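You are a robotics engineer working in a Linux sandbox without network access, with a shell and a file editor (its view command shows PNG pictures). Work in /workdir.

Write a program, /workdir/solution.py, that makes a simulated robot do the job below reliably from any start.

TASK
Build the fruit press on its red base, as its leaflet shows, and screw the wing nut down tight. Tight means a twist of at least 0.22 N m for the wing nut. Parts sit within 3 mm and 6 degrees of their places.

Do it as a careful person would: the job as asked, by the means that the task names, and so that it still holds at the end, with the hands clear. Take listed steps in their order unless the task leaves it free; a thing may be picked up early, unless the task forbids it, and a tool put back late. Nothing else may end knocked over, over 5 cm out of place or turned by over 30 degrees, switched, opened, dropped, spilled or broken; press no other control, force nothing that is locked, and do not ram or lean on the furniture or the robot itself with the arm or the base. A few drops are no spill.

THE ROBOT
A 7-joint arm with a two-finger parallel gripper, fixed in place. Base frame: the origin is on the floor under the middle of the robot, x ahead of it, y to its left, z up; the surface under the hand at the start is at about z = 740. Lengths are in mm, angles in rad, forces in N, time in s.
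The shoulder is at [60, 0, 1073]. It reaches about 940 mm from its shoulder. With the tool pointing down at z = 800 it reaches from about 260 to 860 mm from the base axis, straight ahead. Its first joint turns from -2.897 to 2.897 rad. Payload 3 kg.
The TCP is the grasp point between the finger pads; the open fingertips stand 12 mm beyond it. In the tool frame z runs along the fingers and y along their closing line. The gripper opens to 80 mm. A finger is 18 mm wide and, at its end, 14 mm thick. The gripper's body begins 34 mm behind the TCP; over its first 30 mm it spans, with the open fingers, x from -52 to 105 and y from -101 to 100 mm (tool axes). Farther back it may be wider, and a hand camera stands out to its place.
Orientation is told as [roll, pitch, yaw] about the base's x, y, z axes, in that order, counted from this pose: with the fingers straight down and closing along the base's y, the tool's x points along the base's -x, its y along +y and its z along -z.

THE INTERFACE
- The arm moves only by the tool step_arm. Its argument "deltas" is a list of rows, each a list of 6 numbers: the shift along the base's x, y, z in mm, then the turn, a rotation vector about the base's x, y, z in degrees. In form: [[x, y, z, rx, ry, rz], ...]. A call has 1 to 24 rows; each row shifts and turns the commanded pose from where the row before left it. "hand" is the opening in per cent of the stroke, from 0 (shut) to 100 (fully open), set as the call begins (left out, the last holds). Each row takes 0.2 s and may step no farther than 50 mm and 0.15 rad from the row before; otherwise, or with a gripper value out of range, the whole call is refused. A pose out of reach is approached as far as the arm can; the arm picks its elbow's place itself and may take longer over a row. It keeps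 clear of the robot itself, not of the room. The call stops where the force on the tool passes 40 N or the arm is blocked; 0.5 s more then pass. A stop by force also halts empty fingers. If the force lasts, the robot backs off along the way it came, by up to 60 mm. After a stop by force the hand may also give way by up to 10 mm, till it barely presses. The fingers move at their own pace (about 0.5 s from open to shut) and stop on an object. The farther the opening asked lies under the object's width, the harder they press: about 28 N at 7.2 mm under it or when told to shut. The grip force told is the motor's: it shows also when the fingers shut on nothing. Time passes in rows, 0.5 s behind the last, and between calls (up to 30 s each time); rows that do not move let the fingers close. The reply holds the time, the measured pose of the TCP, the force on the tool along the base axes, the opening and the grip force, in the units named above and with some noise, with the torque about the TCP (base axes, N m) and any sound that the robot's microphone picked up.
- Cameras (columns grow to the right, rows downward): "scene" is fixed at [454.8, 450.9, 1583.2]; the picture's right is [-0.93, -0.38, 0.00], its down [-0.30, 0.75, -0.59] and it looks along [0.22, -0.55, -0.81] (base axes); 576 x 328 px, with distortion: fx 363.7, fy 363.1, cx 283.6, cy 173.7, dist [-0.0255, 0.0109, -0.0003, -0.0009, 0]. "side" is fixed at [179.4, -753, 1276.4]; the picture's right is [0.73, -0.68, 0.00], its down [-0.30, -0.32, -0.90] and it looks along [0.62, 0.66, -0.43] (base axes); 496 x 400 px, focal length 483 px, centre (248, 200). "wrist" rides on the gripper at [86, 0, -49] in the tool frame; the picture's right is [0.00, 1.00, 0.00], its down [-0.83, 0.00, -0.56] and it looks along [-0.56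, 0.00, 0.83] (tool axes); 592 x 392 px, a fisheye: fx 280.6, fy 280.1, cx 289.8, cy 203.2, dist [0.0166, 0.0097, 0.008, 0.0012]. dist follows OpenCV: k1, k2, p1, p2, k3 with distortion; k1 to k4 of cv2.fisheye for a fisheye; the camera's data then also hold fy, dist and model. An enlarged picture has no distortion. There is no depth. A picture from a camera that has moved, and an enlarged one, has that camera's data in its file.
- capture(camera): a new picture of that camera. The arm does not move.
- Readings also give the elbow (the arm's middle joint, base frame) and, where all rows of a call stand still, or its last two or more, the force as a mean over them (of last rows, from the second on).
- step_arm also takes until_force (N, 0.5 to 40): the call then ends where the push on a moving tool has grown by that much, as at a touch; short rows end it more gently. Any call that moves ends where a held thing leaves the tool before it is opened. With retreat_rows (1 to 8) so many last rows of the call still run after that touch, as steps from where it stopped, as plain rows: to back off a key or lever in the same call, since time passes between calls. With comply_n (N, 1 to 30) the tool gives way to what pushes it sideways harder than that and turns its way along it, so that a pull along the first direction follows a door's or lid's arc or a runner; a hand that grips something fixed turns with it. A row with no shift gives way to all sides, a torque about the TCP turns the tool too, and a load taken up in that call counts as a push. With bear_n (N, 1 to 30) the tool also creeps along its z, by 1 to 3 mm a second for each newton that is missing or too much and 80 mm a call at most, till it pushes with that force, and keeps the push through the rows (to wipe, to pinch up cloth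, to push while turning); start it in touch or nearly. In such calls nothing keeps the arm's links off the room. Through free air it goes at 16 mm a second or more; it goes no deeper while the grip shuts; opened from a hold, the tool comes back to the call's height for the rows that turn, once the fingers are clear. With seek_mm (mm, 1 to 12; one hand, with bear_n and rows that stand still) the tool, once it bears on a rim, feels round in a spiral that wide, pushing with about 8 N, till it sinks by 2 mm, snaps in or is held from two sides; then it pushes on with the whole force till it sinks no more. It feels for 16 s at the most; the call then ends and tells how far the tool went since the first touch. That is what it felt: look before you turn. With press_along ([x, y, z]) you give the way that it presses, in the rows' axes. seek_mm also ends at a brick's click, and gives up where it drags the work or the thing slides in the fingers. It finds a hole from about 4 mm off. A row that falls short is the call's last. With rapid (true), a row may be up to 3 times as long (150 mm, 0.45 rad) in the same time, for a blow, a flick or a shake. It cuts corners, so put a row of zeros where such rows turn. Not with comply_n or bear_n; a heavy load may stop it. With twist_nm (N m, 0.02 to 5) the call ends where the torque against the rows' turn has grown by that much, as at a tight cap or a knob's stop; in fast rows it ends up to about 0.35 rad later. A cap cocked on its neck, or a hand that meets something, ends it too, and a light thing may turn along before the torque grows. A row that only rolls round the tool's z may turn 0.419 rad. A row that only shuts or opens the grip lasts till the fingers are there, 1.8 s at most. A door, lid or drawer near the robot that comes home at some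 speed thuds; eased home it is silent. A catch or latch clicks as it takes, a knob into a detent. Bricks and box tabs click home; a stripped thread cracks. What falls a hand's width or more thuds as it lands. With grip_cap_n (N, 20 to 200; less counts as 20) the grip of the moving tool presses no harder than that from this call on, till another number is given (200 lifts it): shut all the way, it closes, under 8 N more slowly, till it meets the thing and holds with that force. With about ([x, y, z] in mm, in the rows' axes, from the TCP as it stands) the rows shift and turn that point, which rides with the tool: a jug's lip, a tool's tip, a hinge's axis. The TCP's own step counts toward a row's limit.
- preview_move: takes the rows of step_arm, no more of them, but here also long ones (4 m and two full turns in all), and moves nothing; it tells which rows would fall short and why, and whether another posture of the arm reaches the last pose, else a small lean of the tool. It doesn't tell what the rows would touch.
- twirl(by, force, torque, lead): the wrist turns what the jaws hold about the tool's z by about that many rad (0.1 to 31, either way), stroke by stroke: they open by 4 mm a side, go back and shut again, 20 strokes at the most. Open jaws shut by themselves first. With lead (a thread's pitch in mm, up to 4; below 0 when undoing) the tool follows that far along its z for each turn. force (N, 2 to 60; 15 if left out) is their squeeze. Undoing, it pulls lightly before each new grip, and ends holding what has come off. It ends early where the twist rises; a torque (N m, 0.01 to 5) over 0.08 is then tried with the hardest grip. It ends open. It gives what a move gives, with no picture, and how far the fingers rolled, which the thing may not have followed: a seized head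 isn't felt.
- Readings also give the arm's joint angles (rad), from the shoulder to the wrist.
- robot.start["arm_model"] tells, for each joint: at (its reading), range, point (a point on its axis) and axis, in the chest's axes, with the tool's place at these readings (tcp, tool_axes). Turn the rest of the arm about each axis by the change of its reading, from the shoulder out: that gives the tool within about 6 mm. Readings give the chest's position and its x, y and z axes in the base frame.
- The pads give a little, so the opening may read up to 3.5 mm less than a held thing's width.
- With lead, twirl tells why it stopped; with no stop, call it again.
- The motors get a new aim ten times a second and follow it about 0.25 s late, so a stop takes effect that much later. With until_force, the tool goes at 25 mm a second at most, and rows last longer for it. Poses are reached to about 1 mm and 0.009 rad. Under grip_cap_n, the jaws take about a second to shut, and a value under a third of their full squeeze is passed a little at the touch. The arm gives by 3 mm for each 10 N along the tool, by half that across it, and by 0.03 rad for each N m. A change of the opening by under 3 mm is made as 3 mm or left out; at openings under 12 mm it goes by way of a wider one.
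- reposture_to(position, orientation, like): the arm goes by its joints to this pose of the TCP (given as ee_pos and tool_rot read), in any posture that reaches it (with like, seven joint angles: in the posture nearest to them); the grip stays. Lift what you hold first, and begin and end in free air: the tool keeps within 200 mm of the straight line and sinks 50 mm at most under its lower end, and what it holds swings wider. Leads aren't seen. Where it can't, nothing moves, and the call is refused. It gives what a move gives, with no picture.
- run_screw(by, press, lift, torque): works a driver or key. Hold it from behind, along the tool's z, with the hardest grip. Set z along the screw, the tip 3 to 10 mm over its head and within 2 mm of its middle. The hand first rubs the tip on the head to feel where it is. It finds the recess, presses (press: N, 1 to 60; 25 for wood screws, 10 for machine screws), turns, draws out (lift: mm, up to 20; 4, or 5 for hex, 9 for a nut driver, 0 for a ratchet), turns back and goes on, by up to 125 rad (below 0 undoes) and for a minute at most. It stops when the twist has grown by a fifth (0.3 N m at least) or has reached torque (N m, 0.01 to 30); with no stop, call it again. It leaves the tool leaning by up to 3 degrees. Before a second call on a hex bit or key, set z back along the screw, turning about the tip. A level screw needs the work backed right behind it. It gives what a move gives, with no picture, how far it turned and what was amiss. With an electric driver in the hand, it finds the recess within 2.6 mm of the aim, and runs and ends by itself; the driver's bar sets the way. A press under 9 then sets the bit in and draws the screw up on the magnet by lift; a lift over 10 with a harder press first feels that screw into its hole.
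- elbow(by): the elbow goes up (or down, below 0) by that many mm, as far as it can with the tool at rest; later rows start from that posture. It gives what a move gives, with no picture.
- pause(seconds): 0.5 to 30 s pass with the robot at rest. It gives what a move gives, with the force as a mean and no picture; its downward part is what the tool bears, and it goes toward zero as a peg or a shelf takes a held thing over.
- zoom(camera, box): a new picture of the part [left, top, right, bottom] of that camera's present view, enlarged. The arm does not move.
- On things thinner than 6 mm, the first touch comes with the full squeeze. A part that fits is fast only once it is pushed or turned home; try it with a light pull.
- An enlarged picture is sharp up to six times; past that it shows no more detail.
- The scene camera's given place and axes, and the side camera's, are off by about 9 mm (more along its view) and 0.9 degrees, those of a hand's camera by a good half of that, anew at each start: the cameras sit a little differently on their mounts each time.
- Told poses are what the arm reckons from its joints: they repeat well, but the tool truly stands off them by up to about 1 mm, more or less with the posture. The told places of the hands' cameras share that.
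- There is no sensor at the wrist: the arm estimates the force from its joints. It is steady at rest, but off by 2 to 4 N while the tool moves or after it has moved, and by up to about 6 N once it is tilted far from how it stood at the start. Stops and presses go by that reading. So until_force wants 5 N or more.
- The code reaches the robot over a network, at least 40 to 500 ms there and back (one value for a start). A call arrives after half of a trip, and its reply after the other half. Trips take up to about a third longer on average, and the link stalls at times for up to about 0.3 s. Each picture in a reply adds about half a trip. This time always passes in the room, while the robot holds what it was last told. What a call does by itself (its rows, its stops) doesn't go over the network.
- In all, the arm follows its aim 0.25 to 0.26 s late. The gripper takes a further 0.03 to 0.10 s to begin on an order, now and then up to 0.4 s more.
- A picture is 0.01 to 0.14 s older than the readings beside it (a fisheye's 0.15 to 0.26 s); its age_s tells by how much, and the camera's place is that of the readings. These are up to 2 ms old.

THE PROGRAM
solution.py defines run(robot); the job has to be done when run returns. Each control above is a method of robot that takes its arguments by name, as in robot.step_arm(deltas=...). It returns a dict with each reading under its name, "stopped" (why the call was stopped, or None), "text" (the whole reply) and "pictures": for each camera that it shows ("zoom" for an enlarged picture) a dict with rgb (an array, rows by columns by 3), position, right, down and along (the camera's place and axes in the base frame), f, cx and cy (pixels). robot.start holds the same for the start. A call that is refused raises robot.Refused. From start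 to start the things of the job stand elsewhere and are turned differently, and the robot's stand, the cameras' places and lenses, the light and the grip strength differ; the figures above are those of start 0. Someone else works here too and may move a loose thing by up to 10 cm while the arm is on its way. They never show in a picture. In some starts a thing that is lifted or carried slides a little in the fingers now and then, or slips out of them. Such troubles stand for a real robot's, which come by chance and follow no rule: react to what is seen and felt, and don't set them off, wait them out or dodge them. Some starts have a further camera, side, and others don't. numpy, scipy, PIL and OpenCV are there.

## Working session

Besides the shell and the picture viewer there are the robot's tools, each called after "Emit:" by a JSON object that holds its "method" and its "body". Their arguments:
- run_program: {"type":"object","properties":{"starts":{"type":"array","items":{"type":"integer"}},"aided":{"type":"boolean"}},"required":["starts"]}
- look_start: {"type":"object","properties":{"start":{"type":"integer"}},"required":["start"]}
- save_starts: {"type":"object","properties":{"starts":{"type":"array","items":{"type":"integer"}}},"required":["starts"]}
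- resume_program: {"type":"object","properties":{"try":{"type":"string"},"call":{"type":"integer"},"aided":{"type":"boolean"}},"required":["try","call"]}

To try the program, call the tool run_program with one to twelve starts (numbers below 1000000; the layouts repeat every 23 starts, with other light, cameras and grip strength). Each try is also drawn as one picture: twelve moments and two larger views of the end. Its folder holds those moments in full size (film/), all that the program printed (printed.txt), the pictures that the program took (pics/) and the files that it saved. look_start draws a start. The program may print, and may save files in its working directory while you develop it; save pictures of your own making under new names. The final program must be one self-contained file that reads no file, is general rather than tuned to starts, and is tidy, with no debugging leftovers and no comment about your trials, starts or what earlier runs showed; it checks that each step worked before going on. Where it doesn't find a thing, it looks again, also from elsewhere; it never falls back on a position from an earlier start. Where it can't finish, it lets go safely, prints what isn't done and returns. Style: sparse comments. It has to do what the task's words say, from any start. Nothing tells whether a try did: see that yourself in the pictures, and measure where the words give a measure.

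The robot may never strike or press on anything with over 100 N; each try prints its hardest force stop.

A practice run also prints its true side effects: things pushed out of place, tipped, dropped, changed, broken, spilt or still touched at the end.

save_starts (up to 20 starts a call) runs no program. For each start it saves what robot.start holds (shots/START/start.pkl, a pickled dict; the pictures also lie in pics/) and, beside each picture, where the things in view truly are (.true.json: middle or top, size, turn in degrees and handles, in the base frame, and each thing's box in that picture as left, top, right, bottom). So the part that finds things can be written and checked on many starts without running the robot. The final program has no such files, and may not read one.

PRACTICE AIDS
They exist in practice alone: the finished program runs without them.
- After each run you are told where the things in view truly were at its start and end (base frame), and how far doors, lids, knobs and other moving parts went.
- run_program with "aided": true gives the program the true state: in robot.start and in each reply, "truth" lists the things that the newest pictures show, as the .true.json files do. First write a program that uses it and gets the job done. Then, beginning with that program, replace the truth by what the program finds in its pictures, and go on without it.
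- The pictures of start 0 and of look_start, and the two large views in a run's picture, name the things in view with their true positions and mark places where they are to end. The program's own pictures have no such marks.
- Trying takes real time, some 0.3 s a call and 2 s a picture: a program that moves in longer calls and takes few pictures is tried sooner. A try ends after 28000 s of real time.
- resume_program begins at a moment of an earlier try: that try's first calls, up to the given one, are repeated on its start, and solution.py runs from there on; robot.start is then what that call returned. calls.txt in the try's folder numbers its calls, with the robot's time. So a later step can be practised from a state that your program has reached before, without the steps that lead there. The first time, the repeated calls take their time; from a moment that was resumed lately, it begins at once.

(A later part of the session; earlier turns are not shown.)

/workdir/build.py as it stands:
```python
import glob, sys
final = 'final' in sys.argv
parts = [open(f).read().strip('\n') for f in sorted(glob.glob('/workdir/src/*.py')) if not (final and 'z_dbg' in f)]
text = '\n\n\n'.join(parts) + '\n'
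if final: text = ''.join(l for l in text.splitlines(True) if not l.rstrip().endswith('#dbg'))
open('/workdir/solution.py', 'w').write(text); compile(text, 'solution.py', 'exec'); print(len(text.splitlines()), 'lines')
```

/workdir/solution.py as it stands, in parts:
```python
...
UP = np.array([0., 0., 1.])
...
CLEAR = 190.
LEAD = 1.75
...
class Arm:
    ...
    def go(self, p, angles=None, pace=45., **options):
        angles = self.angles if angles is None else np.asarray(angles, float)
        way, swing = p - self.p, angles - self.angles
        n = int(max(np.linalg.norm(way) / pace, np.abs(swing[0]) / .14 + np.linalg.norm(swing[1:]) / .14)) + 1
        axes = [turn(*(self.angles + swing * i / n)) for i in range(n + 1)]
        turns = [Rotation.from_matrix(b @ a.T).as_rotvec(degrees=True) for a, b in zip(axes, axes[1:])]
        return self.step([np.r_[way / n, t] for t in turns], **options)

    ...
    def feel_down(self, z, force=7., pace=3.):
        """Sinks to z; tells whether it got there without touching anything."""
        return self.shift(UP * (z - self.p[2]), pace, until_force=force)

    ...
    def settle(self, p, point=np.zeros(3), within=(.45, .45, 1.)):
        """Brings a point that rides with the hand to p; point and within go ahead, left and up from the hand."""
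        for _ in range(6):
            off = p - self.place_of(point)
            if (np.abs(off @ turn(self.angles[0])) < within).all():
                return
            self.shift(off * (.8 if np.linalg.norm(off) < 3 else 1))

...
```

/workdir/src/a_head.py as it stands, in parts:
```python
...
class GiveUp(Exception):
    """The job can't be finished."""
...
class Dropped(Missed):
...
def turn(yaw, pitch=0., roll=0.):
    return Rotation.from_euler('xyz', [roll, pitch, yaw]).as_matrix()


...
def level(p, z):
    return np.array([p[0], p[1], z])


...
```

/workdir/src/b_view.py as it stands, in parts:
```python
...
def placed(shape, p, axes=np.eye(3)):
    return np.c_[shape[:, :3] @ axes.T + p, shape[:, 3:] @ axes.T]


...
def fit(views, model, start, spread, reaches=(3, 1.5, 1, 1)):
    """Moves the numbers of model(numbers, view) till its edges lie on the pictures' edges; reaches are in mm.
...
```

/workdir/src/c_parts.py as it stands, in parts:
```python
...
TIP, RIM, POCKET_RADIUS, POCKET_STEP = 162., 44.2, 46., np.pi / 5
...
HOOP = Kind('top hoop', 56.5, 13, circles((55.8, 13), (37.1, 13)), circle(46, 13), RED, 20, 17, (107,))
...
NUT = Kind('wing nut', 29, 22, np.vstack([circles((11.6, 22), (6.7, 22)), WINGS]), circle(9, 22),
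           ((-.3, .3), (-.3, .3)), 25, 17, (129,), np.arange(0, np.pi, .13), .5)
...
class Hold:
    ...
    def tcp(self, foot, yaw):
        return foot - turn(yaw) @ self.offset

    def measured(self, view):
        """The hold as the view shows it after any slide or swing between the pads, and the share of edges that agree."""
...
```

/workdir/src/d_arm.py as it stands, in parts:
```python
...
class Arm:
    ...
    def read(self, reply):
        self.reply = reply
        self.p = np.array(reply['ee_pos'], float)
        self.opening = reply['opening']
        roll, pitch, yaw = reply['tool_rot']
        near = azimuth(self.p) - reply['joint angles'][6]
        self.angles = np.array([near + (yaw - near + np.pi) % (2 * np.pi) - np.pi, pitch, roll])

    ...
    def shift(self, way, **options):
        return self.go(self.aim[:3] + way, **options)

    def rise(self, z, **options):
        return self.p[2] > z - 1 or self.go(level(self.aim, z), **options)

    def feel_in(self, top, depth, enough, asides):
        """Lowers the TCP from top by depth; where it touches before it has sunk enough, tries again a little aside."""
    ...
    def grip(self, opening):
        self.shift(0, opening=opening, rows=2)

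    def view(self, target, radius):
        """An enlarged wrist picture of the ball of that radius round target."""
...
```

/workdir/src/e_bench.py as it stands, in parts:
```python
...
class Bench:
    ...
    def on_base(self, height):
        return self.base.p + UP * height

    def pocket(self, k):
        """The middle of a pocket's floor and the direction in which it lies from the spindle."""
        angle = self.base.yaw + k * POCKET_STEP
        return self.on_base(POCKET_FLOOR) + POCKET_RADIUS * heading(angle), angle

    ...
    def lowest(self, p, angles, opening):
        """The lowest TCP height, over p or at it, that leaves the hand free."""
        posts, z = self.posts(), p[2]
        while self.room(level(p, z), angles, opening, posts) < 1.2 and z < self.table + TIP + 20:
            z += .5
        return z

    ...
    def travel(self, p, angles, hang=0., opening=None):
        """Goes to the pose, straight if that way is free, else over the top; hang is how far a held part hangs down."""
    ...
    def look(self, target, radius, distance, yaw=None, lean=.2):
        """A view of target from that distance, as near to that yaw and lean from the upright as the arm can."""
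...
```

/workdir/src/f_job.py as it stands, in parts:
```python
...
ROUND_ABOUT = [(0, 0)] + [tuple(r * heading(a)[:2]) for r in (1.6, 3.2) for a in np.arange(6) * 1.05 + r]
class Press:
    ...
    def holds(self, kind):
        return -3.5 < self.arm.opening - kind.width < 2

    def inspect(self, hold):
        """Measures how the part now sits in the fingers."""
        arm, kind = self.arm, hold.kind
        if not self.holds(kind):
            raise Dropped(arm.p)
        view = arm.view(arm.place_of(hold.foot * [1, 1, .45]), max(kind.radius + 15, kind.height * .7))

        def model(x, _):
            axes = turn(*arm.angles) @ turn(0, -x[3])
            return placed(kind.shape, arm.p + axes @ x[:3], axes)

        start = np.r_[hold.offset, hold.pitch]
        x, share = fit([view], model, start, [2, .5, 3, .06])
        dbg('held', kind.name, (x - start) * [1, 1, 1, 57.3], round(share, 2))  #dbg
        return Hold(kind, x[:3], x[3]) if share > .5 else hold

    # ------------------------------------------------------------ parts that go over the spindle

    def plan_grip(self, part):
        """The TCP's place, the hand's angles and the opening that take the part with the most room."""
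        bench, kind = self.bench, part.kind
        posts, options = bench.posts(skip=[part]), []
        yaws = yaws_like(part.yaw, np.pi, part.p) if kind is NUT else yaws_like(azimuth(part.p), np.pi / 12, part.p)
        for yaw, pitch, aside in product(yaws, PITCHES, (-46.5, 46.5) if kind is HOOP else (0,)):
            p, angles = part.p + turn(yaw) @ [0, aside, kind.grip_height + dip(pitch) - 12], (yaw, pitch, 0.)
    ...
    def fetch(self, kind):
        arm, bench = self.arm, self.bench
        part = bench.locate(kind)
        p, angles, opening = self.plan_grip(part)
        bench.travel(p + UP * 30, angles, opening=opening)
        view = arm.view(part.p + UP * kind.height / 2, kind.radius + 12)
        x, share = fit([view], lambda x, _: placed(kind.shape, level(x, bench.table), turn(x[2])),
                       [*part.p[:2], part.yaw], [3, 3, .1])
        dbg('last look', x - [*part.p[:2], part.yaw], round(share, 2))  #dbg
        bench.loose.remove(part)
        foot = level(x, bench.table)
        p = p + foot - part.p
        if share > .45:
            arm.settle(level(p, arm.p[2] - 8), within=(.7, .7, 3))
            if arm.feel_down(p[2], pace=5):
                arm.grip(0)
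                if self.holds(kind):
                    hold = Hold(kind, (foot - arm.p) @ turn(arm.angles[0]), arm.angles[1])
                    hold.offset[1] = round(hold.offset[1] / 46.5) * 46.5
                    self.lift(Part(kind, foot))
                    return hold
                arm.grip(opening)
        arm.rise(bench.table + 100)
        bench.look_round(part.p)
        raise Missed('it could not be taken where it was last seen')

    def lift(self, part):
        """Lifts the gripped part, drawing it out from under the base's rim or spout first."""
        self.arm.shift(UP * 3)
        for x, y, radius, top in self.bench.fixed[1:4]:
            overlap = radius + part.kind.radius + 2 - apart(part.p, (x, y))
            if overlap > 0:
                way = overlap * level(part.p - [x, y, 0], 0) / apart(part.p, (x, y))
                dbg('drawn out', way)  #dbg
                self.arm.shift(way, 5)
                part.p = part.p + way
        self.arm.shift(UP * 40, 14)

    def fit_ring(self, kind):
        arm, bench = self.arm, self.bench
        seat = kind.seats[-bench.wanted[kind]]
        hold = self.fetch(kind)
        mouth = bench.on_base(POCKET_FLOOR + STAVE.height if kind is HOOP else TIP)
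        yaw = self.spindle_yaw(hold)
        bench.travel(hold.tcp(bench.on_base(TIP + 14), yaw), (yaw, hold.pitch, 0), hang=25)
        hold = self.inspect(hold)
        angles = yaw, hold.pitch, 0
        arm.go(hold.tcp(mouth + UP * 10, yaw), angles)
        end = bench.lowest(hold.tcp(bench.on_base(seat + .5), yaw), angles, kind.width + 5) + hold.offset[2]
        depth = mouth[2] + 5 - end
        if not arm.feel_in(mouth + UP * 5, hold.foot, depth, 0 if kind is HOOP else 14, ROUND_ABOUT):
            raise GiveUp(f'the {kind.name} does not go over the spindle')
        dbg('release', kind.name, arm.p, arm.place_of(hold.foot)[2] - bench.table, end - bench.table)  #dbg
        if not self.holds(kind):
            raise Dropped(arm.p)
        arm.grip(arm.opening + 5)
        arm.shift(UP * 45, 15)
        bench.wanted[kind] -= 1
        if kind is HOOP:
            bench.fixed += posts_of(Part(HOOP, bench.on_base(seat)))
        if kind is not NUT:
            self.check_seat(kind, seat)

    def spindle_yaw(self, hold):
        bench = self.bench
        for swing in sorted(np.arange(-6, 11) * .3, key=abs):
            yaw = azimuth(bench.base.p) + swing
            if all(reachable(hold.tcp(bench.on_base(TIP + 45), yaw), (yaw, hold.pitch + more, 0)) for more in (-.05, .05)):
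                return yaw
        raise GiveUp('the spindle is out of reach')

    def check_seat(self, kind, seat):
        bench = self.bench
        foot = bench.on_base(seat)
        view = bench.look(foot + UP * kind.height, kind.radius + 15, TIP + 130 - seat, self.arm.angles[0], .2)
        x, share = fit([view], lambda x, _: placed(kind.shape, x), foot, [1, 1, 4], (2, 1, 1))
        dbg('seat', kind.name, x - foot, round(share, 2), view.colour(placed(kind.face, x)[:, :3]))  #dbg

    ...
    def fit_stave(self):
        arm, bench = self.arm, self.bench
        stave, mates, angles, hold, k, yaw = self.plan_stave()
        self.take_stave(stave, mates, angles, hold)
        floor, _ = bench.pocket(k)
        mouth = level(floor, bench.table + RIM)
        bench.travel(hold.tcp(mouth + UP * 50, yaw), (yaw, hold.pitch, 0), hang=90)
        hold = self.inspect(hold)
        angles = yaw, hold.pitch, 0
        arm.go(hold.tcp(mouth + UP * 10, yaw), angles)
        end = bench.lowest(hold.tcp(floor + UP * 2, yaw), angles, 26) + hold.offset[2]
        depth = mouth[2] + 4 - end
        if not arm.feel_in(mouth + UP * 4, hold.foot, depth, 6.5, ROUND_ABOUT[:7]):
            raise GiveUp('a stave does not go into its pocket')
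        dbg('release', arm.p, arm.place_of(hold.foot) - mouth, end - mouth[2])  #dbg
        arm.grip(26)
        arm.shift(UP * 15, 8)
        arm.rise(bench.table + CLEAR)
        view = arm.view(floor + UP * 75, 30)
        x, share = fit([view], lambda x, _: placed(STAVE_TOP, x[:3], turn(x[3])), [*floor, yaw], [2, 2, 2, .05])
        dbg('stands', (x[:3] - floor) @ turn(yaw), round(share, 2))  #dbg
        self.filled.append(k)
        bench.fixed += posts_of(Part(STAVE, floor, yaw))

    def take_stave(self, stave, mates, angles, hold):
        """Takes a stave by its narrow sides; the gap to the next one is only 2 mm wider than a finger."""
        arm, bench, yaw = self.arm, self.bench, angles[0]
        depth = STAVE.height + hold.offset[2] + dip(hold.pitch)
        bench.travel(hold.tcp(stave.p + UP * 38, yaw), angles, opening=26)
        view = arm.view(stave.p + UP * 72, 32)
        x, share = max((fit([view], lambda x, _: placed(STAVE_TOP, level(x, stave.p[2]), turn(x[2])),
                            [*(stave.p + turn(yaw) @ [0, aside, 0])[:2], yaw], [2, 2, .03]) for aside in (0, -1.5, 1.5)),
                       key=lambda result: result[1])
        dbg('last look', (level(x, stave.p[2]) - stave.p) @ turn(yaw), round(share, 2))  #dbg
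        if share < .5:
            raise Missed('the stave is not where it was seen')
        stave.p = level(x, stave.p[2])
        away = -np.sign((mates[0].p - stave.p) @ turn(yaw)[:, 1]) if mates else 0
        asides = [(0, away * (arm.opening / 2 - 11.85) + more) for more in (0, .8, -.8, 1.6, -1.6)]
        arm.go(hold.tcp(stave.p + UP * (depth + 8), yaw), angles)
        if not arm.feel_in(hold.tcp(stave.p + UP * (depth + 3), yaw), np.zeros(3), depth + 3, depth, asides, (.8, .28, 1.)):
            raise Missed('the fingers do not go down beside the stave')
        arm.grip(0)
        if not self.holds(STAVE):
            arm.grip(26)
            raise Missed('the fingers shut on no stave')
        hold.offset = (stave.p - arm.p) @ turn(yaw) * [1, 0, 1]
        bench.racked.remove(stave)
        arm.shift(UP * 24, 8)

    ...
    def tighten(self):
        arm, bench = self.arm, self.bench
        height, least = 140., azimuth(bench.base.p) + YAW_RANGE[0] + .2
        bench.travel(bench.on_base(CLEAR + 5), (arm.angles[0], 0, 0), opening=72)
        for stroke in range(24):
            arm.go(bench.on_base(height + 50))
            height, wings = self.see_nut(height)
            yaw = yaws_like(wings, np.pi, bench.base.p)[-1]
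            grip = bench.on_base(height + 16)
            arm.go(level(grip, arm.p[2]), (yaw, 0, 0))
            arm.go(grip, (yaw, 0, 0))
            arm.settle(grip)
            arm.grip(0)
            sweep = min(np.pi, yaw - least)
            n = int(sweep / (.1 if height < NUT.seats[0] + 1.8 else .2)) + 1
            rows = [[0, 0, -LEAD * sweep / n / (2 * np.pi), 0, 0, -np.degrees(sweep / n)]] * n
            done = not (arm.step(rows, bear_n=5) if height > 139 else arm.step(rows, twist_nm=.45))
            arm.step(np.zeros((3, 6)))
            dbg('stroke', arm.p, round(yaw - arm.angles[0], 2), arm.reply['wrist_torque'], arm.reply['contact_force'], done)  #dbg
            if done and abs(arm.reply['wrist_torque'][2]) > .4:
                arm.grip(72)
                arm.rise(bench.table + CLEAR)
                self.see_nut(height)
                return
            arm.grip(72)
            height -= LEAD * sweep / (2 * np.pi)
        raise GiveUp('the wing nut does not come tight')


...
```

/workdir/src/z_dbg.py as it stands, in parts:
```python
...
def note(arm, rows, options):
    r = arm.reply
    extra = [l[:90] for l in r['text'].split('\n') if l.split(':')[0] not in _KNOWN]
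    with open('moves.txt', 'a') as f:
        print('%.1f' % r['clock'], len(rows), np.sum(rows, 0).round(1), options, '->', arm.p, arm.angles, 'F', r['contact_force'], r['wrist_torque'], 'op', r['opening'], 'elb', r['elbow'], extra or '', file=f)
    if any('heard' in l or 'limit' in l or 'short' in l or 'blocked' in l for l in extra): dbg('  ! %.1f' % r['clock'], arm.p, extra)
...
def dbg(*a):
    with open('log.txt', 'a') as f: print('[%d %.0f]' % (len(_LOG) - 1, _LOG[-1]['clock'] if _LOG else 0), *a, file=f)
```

View /workdir/pics/m1.png

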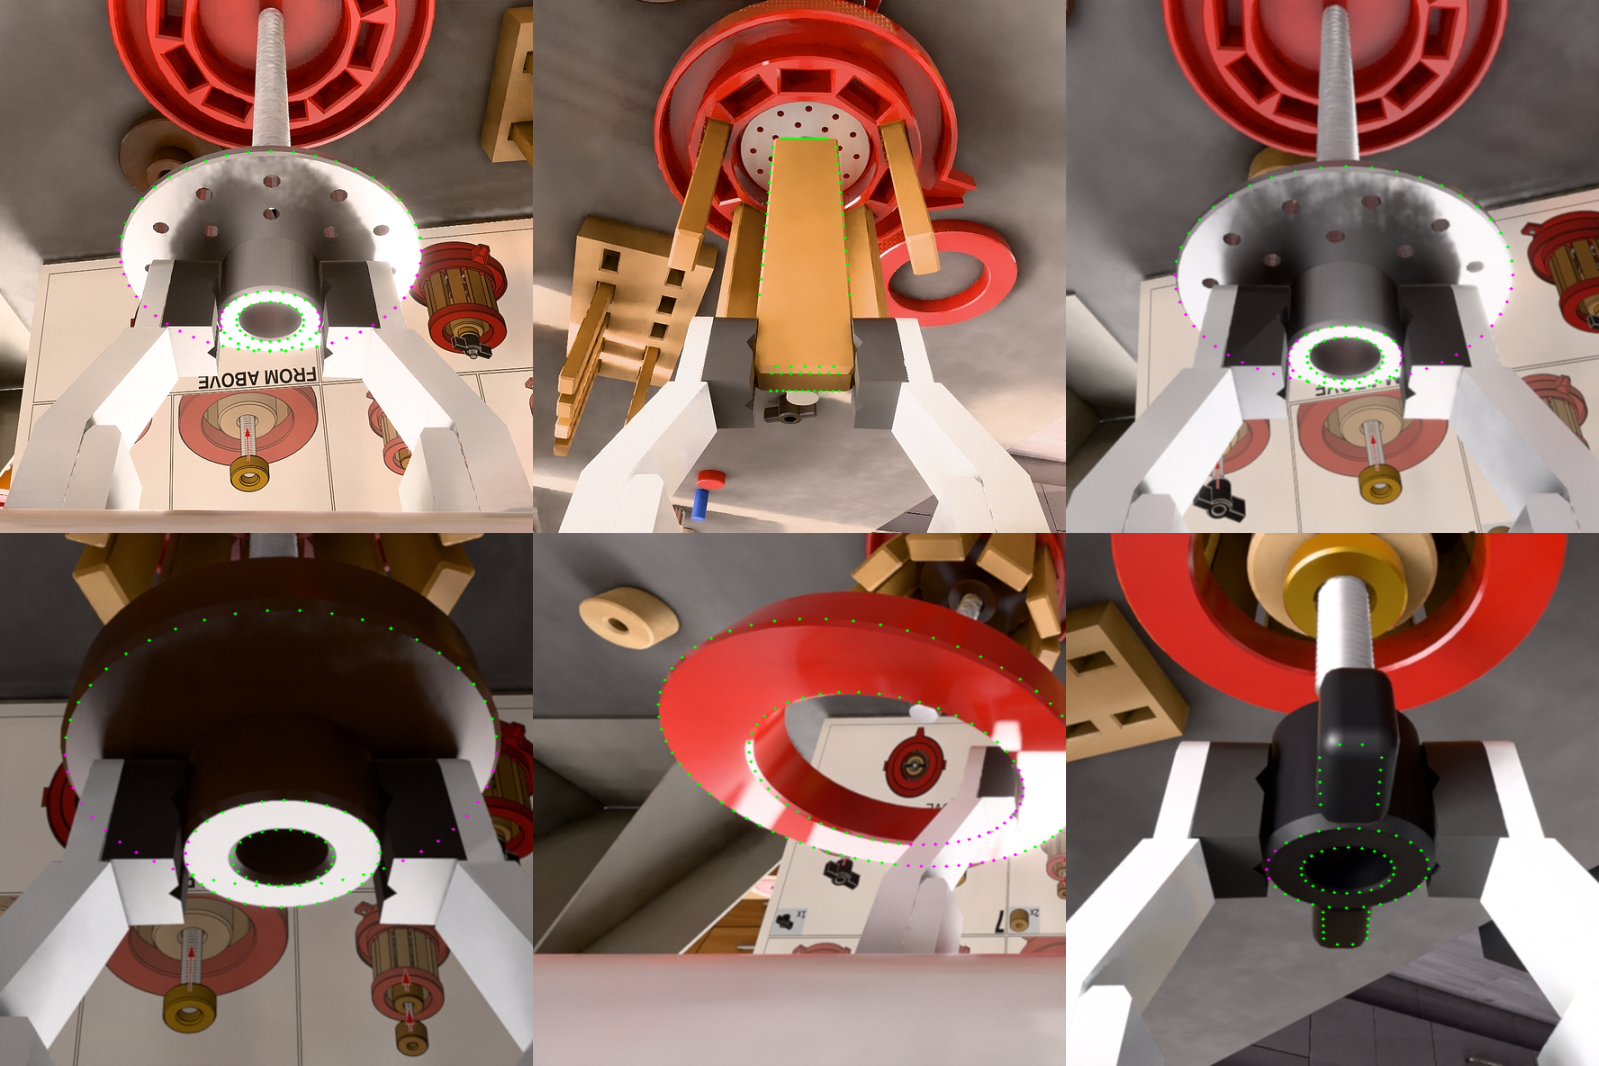

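```bash
cd /workdir; python3 - <<'E'
s=open('src/f_job.py').read()
def rep(a,b,n=1):
    global s
    assert s.count(a)>=1,a
    s=s.replace(a,b)
a=s.index("        view = arm.view(arm.place_of"); b=s.index("    # ------------------------------------------------------------ parts that go")
s=s[:a]+'''        middle = arm.p + turn(arm.angles[0]) @ (hold.offset * [1, 1, .45])
        seen, share = hold.measured(arm.view(middle, max(kind.radius + 15, kind.height * .7)))
        dbg('held', kind.name, seen.offset - hold.offset, '%.1f deg %.2f' % (57.3 * (seen.pitch - hold.pitch), share))  #dbg
        return seen if share > .5 else hold

    def insert(self, hold, yaw, mouth, seat, hover, enough):
        """Lowers the held part through mouth, as near to its seat as the hand gets, and lets go."""
        arm, bench = self.arm, self.bench
        bench.travel(hold.tcp(mouth + UP * hover, yaw), (yaw, hold.pitch, 0), hang=-hold.offset[2])
        for asides in ROUND_ABOUT[:1], ROUND_ABOUT[:7], ROUND_ABOUT:
            hold = self.inspect(hold)
            angles, top = (yaw, hold.pitch, 0), hold.tcp(mouth + UP * 4, yaw)
            arm.go(top + UP * (hover - 4), angles)
            arm.go(top + UP * 6)
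            depth = top[2] - bench.lowest(hold.tcp(seat, yaw), angles, hold.kind.width + 4.5)
            if arm.feel_in(top, depth, min(4 + enough, depth - 1), asides):
                dbg('release', arm.p, '%.1f of %.1f' % (top[2] - 4 - arm.p[2], depth - 4))  #dbg
                if not self.holds(hold.kind):
                    raise Dropped(arm.p)
                arm.grip(arm.opening + 4.5)
                arm.shift(UP * 16, pace=8)
                return
            arm.go(top + UP * (hover - 4))
        raise GiveUp(f'the {hold.kind.name} does not go into its place')

'''+s[b:]
rep('''            arm.settle(level(p, arm.p[2] - 8), within=(.7, .7, 3))
            if arm.feel_down(p[2], pace=5):''','''            arm.go(level(p, arm.aim[2] - 6))
            if arm.go(p, pace=5, until_force=7):''')
rep("self.arm.shift(way, 5)","self.arm.shift(way, pace=5)")
rep("self.arm.shift(UP * 40, 14)","self.arm.shift(UP * 40, pace=14)")
a=s.index("        yaw = self.spindle_yaw(hold)"); b=s.index("        bench.wanted[kind] -= 1")
s=s[:a]+'''        hover, enough = (60, -4) if kind is HOOP else (14, 10)
        self.insert(hold, self.spindle_yaw(hold), mouth, bench.on_base(seat + .5), hover, enough)
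        arm.rise(bench.table + CLEAR)
'''+s[b:]
rep('''        view = bench.look(foot + UP * kind.height, kind.radius + 15, TIP + 130 - seat, self.arm.angles[0], .2)
        x, share = fit([view], lambda x, _: placed(kind.shape, x), foot, [1, 1, 4], (2, 1, 1))''','''        view = bench.look(foot + UP * kind.height, kind.radius + 15, TIP + 130 - seat, self.arm.angles[0], .3)
        x, share = fit([view], lambda x, _: placed(kind.shape, x), foot, [.1, .1, 4], (2, 1, 1))''')
a=s.index("        self.take_stave(stave, mates"); b=s.index("        arm.rise(bench.table + CLEAR)\n        view = arm.view(floor")
s=s[:a]+'''        floor, _ = bench.pocket(k)
        try:
            self.take_stave(stave, mates, angles, hold)
            self.insert(hold, yaw, level(floor, bench.table + RIM), floor + UP * 2, 70, 2.5)
        except Dropped:
            bench.racked.append(stave)
            raise
'''+s[b:]
rep('''        arm.go(hold.tcp(stave.p + UP * (depth + 8), yaw), angles)
        if not arm.feel_in(hold.tcp(stave.p + UP * (depth + 3), yaw), np.zeros(3), depth + 3, depth, asides, (.8, .28, 1.)):''','''        if not arm.feel_in(hold.tcp(stave.p + UP * (depth + 4), yaw), depth + 4, depth + 1, asides):''')
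rep("arm.shift(UP * 24, 8)","arm.shift(UP * 24, pace=8)")
rep('''            arm.go(grip, (yaw, 0, 0))
            arm.settle(grip)
''','''            arm.go(grip, (yaw, 0, 0))
''')
a=s.index("            n = int(sweep /"); b=s.index("            dbg('stroke'")
s=s[:a]+'''            options = dict(bear_n=5) if height > 139 else dict(twist_nm=.45)
            done = not arm.go(grip - UP * LEAD * sweep / (2 * np.pi), (yaw - sweep, 0, 0),
                              twist=.1 if height < NUT.seats[0] + 1.8 else .25, **options)
            arm.shift(0, rows=3)
'''+s[b:]
open('src/f_job.py','w').write(s)
s=open('src/z_dbg.py').read()
s=s.replace("'%.1f' % r['clock'], len(rows)","'%.1f' % r['clock'], len(rows)")
open('src/z_dbg.py','w').write(s)
E
python3 build.py; grep -n "settle\|feel_down\|place_of\|\.step(\|\.foot" src/*.py
```

```text
938 lines
```

Emit:
{"method": "run_program", "body": {"starts": [1,2,0]}}

```text
start 1: the program ran to its end; ended at 1082 s after 670 calls; force stops 0; side effects: none; picture: runs/021_start1/film.png
truly, at the start (base frame, mm): oak stave middle [688.0, 187.0, 788.0], turned 145.0 degrees; oak stave middle [666.0, 156.0, 788.0], turned 145.0 degrees; oak stave middle [644.0, 124.0, 788.0], turned 145.0 degrees; oak stave middle [622.0, 93.0, 788.0], turned 145.0 degrees; oak stave middle [600.0, 62.0, 788.0], turned 145.0 degrees; oak stave middle [726.0, 160.0, 788.0], turned 145.0 degrees; oak stave middle [704.0, 129.0, 788.0], turned 145.0 degrees; oak stave middle [682.0, 98.0, 788.0], turned 145.0 degrees; oak stave middle [660.0, 67.0, 788.0], turned 145.0 degrees; oak stave middle [638.0, 36.0, 788.0], turned 145.0 degrees; strainer plate middle [379.0, -283.0, 748.0], turned -81.0 degrees; pressing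 plate middle [558.0, -309.0, 753.0], turned -76.0 degrees; pressing block middle [655.0, -457.0, 752.0], turned -127.0 degrees; pressing block middle [717.0, -210.0, 752.0], turned -154.0 degrees; thrust collar middle [518.0, -473.0, 744.0], turned -103.0 degrees; top hoop middle [407.0, -99.0, 746.0], turned 172.0 degrees
truly, at the end (base frame, mm): oak stave middle [647.0, -177.0, 812.0], turned -36.0 degrees; oak stave middle [564.0, -150.0, 812.0], turned -180.0 degrees; oak stave middle [624.0, -193.0, 812.0], turned -72.0 degrees; oak stave middle [573.0, -123.0, 812.0], turned 144.0 degrees; oak stave middle [624.0, -106.0, 812.0], turned 72.0 degrees; oak stave middle [647.0, -123.0, 812.0], turned -144.0 degrees; oak stave middle [596.0, -193.0, 812.0], turned -108.0 degrees; oak stave middle [596.0, -106.0, 812.0], turned 108.0 degrees; oak stave middle [656.0, -150.0, 812.0], turned 180.0 degrees; oak stave middle [573.0, -177.0, 812.0], turned -144.0 degrees; strainer plate middle [610.0, -151.0, 778.0], turned -53.0 degrees; pressing plate middle [610.0, -150.0, 799.0], turned -60.0 degrees; pressing block middle [610.0, -150.0, 848.0], turned -105.0 degrees; pressing block middle [609.0, -150.0, 824.0], turned 179.0 degrees; thrust collar middle [610.0, -150.0, 864.0], turned -72.0 degrees; top hoop middle [610.0, -150.0, 853.0], turned 173.0 degrees
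Stopped: the wing nut does not come tight. Not done: tighten the wing nut

start 2: the program ran to its end; ended at 159 s after 130 calls; force stops 0; side effects: none; picture: runs/021_start2/film.png
truly, at the start (base frame, mm): oak stave middle [769.0, 215.0, 788.0], turned 171.0 degrees; oak stave middle [764.0, 178.0, 788.0], turned 171.0 degrees; oak stave middle [758.0, 140.0, 788.0], turned 171.0 degrees; oak stave middle [752.0, 103.0, 788.0], turned 171.0 degrees; oak stave middle [746.0, 65.0, 788.0], turned 171.0 degrees; oak stave middle [815.0, 208.0, 788.0], turned 171.0 degrees; oak stave middle [809.0, 171.0, 788.0], turned 171.0 degrees; oak stave middle [803.0, 133.0, 788.0], turned 171.0 degrees; oak stave middle [798.0, 96.0, 788.0], turned 171.0 degrees; oak stave middle [792.0, 58.0, 788.0], turned 171.0 degrees; strainer plate middle [599.0, -480.0, 748.0], turned -137.0 degrees; pressing plate middle [814.0, -367.0, 753.0], turned 135.0 degrees; pressing block middle [669.0, -273.0, 752.0], turned 72.0 degrees; pressing block middle [634.0, -380.0, 752.0], turned -107.0 degrees; thrust collar middle [580.0, -130.0, 744.0], turned -160.0 degrees; top hoop middle [587.0, -10.0, 746.0], turned -174.0 degrees
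truly, at the end (base frame, mm): oak stave middle [769.0, 215.0, 788.0], turned 171.0 degrees; oak stave middle [764.0, 177.0, 788.0], turned 171.0 degrees; oak stave middle [758.0, 140.0, 788.0], turned 171.0 degrees; oak stave middle [783.0, 108.0, 765.0], turned 16.0 degrees; oak stave middle [756.0, -100.0, 812.0], turned 0.0 degrees; oak stave middle [815.0, 208.0, 788.0], turned 171.0 degrees; oak stave middle [809.0, 171.0, 788.0], turned 171.0 degrees; oak stave middle [803.0, 133.0, 788.0], turned 171.0 degrees; oak stave middle [798.0, 95.0, 788.0], turned 171.0 degrees; oak stave middle [792.0, 58.0, 788.0], turned 171.0 degrees; strainer plate middle [710.0, -99.0, 778.0], turned -105.0 degrees; pressing plate middle [814.0, -367.0, 753.0], turned 135.0 degrees; pressing block middle [669.0, -273.0, 752.0], turned 72.0 degrees; pressing block middle [634.0, -380.0, 752.0], turned -107.0 degrees; thrust collar middle [580.0, -130.0, 744.0], turned -160.0 degrees; top hoop middle [587.0, -10.0, 746.0], turned -174.0 degrees
stave 2: it slipped out of the fingers; trying again
stave 2: the stave is not where it was seen; trying again
stave 2: the stave is not where it was seen; trying again
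stave 2: the stave is not where it was seen; trying again
stave 2: the stave is not where it was seen; trying again
stave 2: the stave is not where it was seen; trying again
Stopped: stave 2 failed again and again. Not done: stave 2, stave 3, stave 4, stave 5, stave 6, stave 7, stave 8, stave 9, stave 10, pressing plate, top hoop, pressing block, pressing block, thrust collar, wing nut, tighten the wing nut

start 0: the program ran to its end; ended at 945 s after 636 calls; force stops 0; side effects: none; picture: runs/021_start0/film.png
truly, at the start (base frame, mm): oak stave middle [815.0, 196.0, 788.0], turned 178.0 degrees; oak stave middle [813.0, 158.0, 788.0], turned 178.0 degrees; oak stave middle [812.0, 120.0, 788.0], turned 178.0 degrees; oak stave middle [810.0, 82.0, 788.0], turned 178.0 degrees; oak stave middle [809.0, 44.0, 788.0], turned 178.0 degrees; oak stave middle [861.0, 194.0, 788.0], turned 178.0 degrees; oak stave middle [859.0, 156.0, 788.0], turned 178.0 degrees; oak stave middle [858.0, 118.0, 788.0], turned 178.0 degrees; oak stave middle [856.0, 80.0, 788.0], turned 178.0 degrees; oak stave middle [855.0, 42.0, 788.0], turned 178.0 degrees; strainer plate middle [650.0, -193.0, 748.0], turned 86.0 degrees; pressing plate middle [857.0, -177.0, 753.0], turned 155.0 degrees; pressing block middle [656.0, -312.0, 752.0], turned 166.0 degrees; pressing block middle [689.0, -455.0, 752.0], turned -137.0 degrees; thrust collar middle [796.0, -443.0, 744.0], turned -31.0 degrees; top hoop middle [622.0, -3.0, 746.0], turned 141.0 degrees
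truly, at the end (base frame, mm): oak stave middle [774.0, -143.0, 812.0], turned -72.0 degrees; oak stave middle [723.0, -127.0, 812.0], turned -144.0 degrees; oak stave middle [723.0, -73.0, 812.0], turned 144.0 degrees; oak stave middle [774.0, -56.0, 812.0], turned 72.0 degrees; oak stave middle [806.0, -100.0, 812.0], turned 0.0 degrees; oak stave middle [797.0, -73.0, 813.0], turned 36.0 degrees; oak stave middle [797.0, -127.0, 812.0], turned -37.0 degrees; oak stave middle [746.0, -143.0, 813.0], turned -108.0 degrees; oak stave middle [714.0, -100.0, 812.0], turned 180.0 degrees; oak stave middle [746.0, -56.0, 812.0], turned 108.0 degrees; strainer plate middle [760.0, -99.0, 778.0], turned 81.0 degrees; pressing plate middle [759.0, -100.0, 799.0], turned 169.0 degrees; pressing block middle [760.0, -100.0, 824.0], turned -175.0 degrees; pressing block middle [760.0, -100.0, 848.0], turned -110.0 degrees; thrust collar middle [760.0, -100.0, 864.0], turned -8.0 degrees; top hoop middle [759.0, -99.0, 854.0], turned 133.0 degrees
pressing plate: it could not be taken where it was last seen; trying again
The press is built and its wing nut is tight.
```

```bash
cd /workdir; ls; ls runs | tail -30; wc -l src/*.py; cat build.py
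```

```text
build.py
dev
mont.py
pics
runs
shots
solution.py
src
start0
006_start1
007_start1
008_start1
009_start1
010_start1
011_start1
012_start1
013_start1
014_start1
015_start1
016_start1
017_start1
018_start0
018_start1
018_start10
018_start11
018_start2
018_start3
018_start4
018_start5
018_start6
018_start7
018_start8
018_start9
019_start0
020_start0
020_start1
021_start0
021_start1
021_start2
   68 src/a_head.py
  143 src/b_view.py
  104 src/c_parts.py
  110 src/d_arm.py
  198 src/e_bench.py
  289 src/f_job.py
   16 src/z_dbg.py
  928 total
import glob, sys
final = 'final' in sys.argv
parts = [open(f).read().strip('\n') for f in sorted(glob.glob('/workdir/src/*.py')) if not (final and 'z_dbg' in f)]
text = '\n\n\n'.join(parts) + '\n'
if final: text = ''.join(l for l in text.splitlines(True) if not l.rstrip().endswith('#dbg'))
open('/workdir/solution.py', 'w').write(text); compile(text, 'solution.py', 'exec'); print(len(text.splitlines()), 'lines')
```

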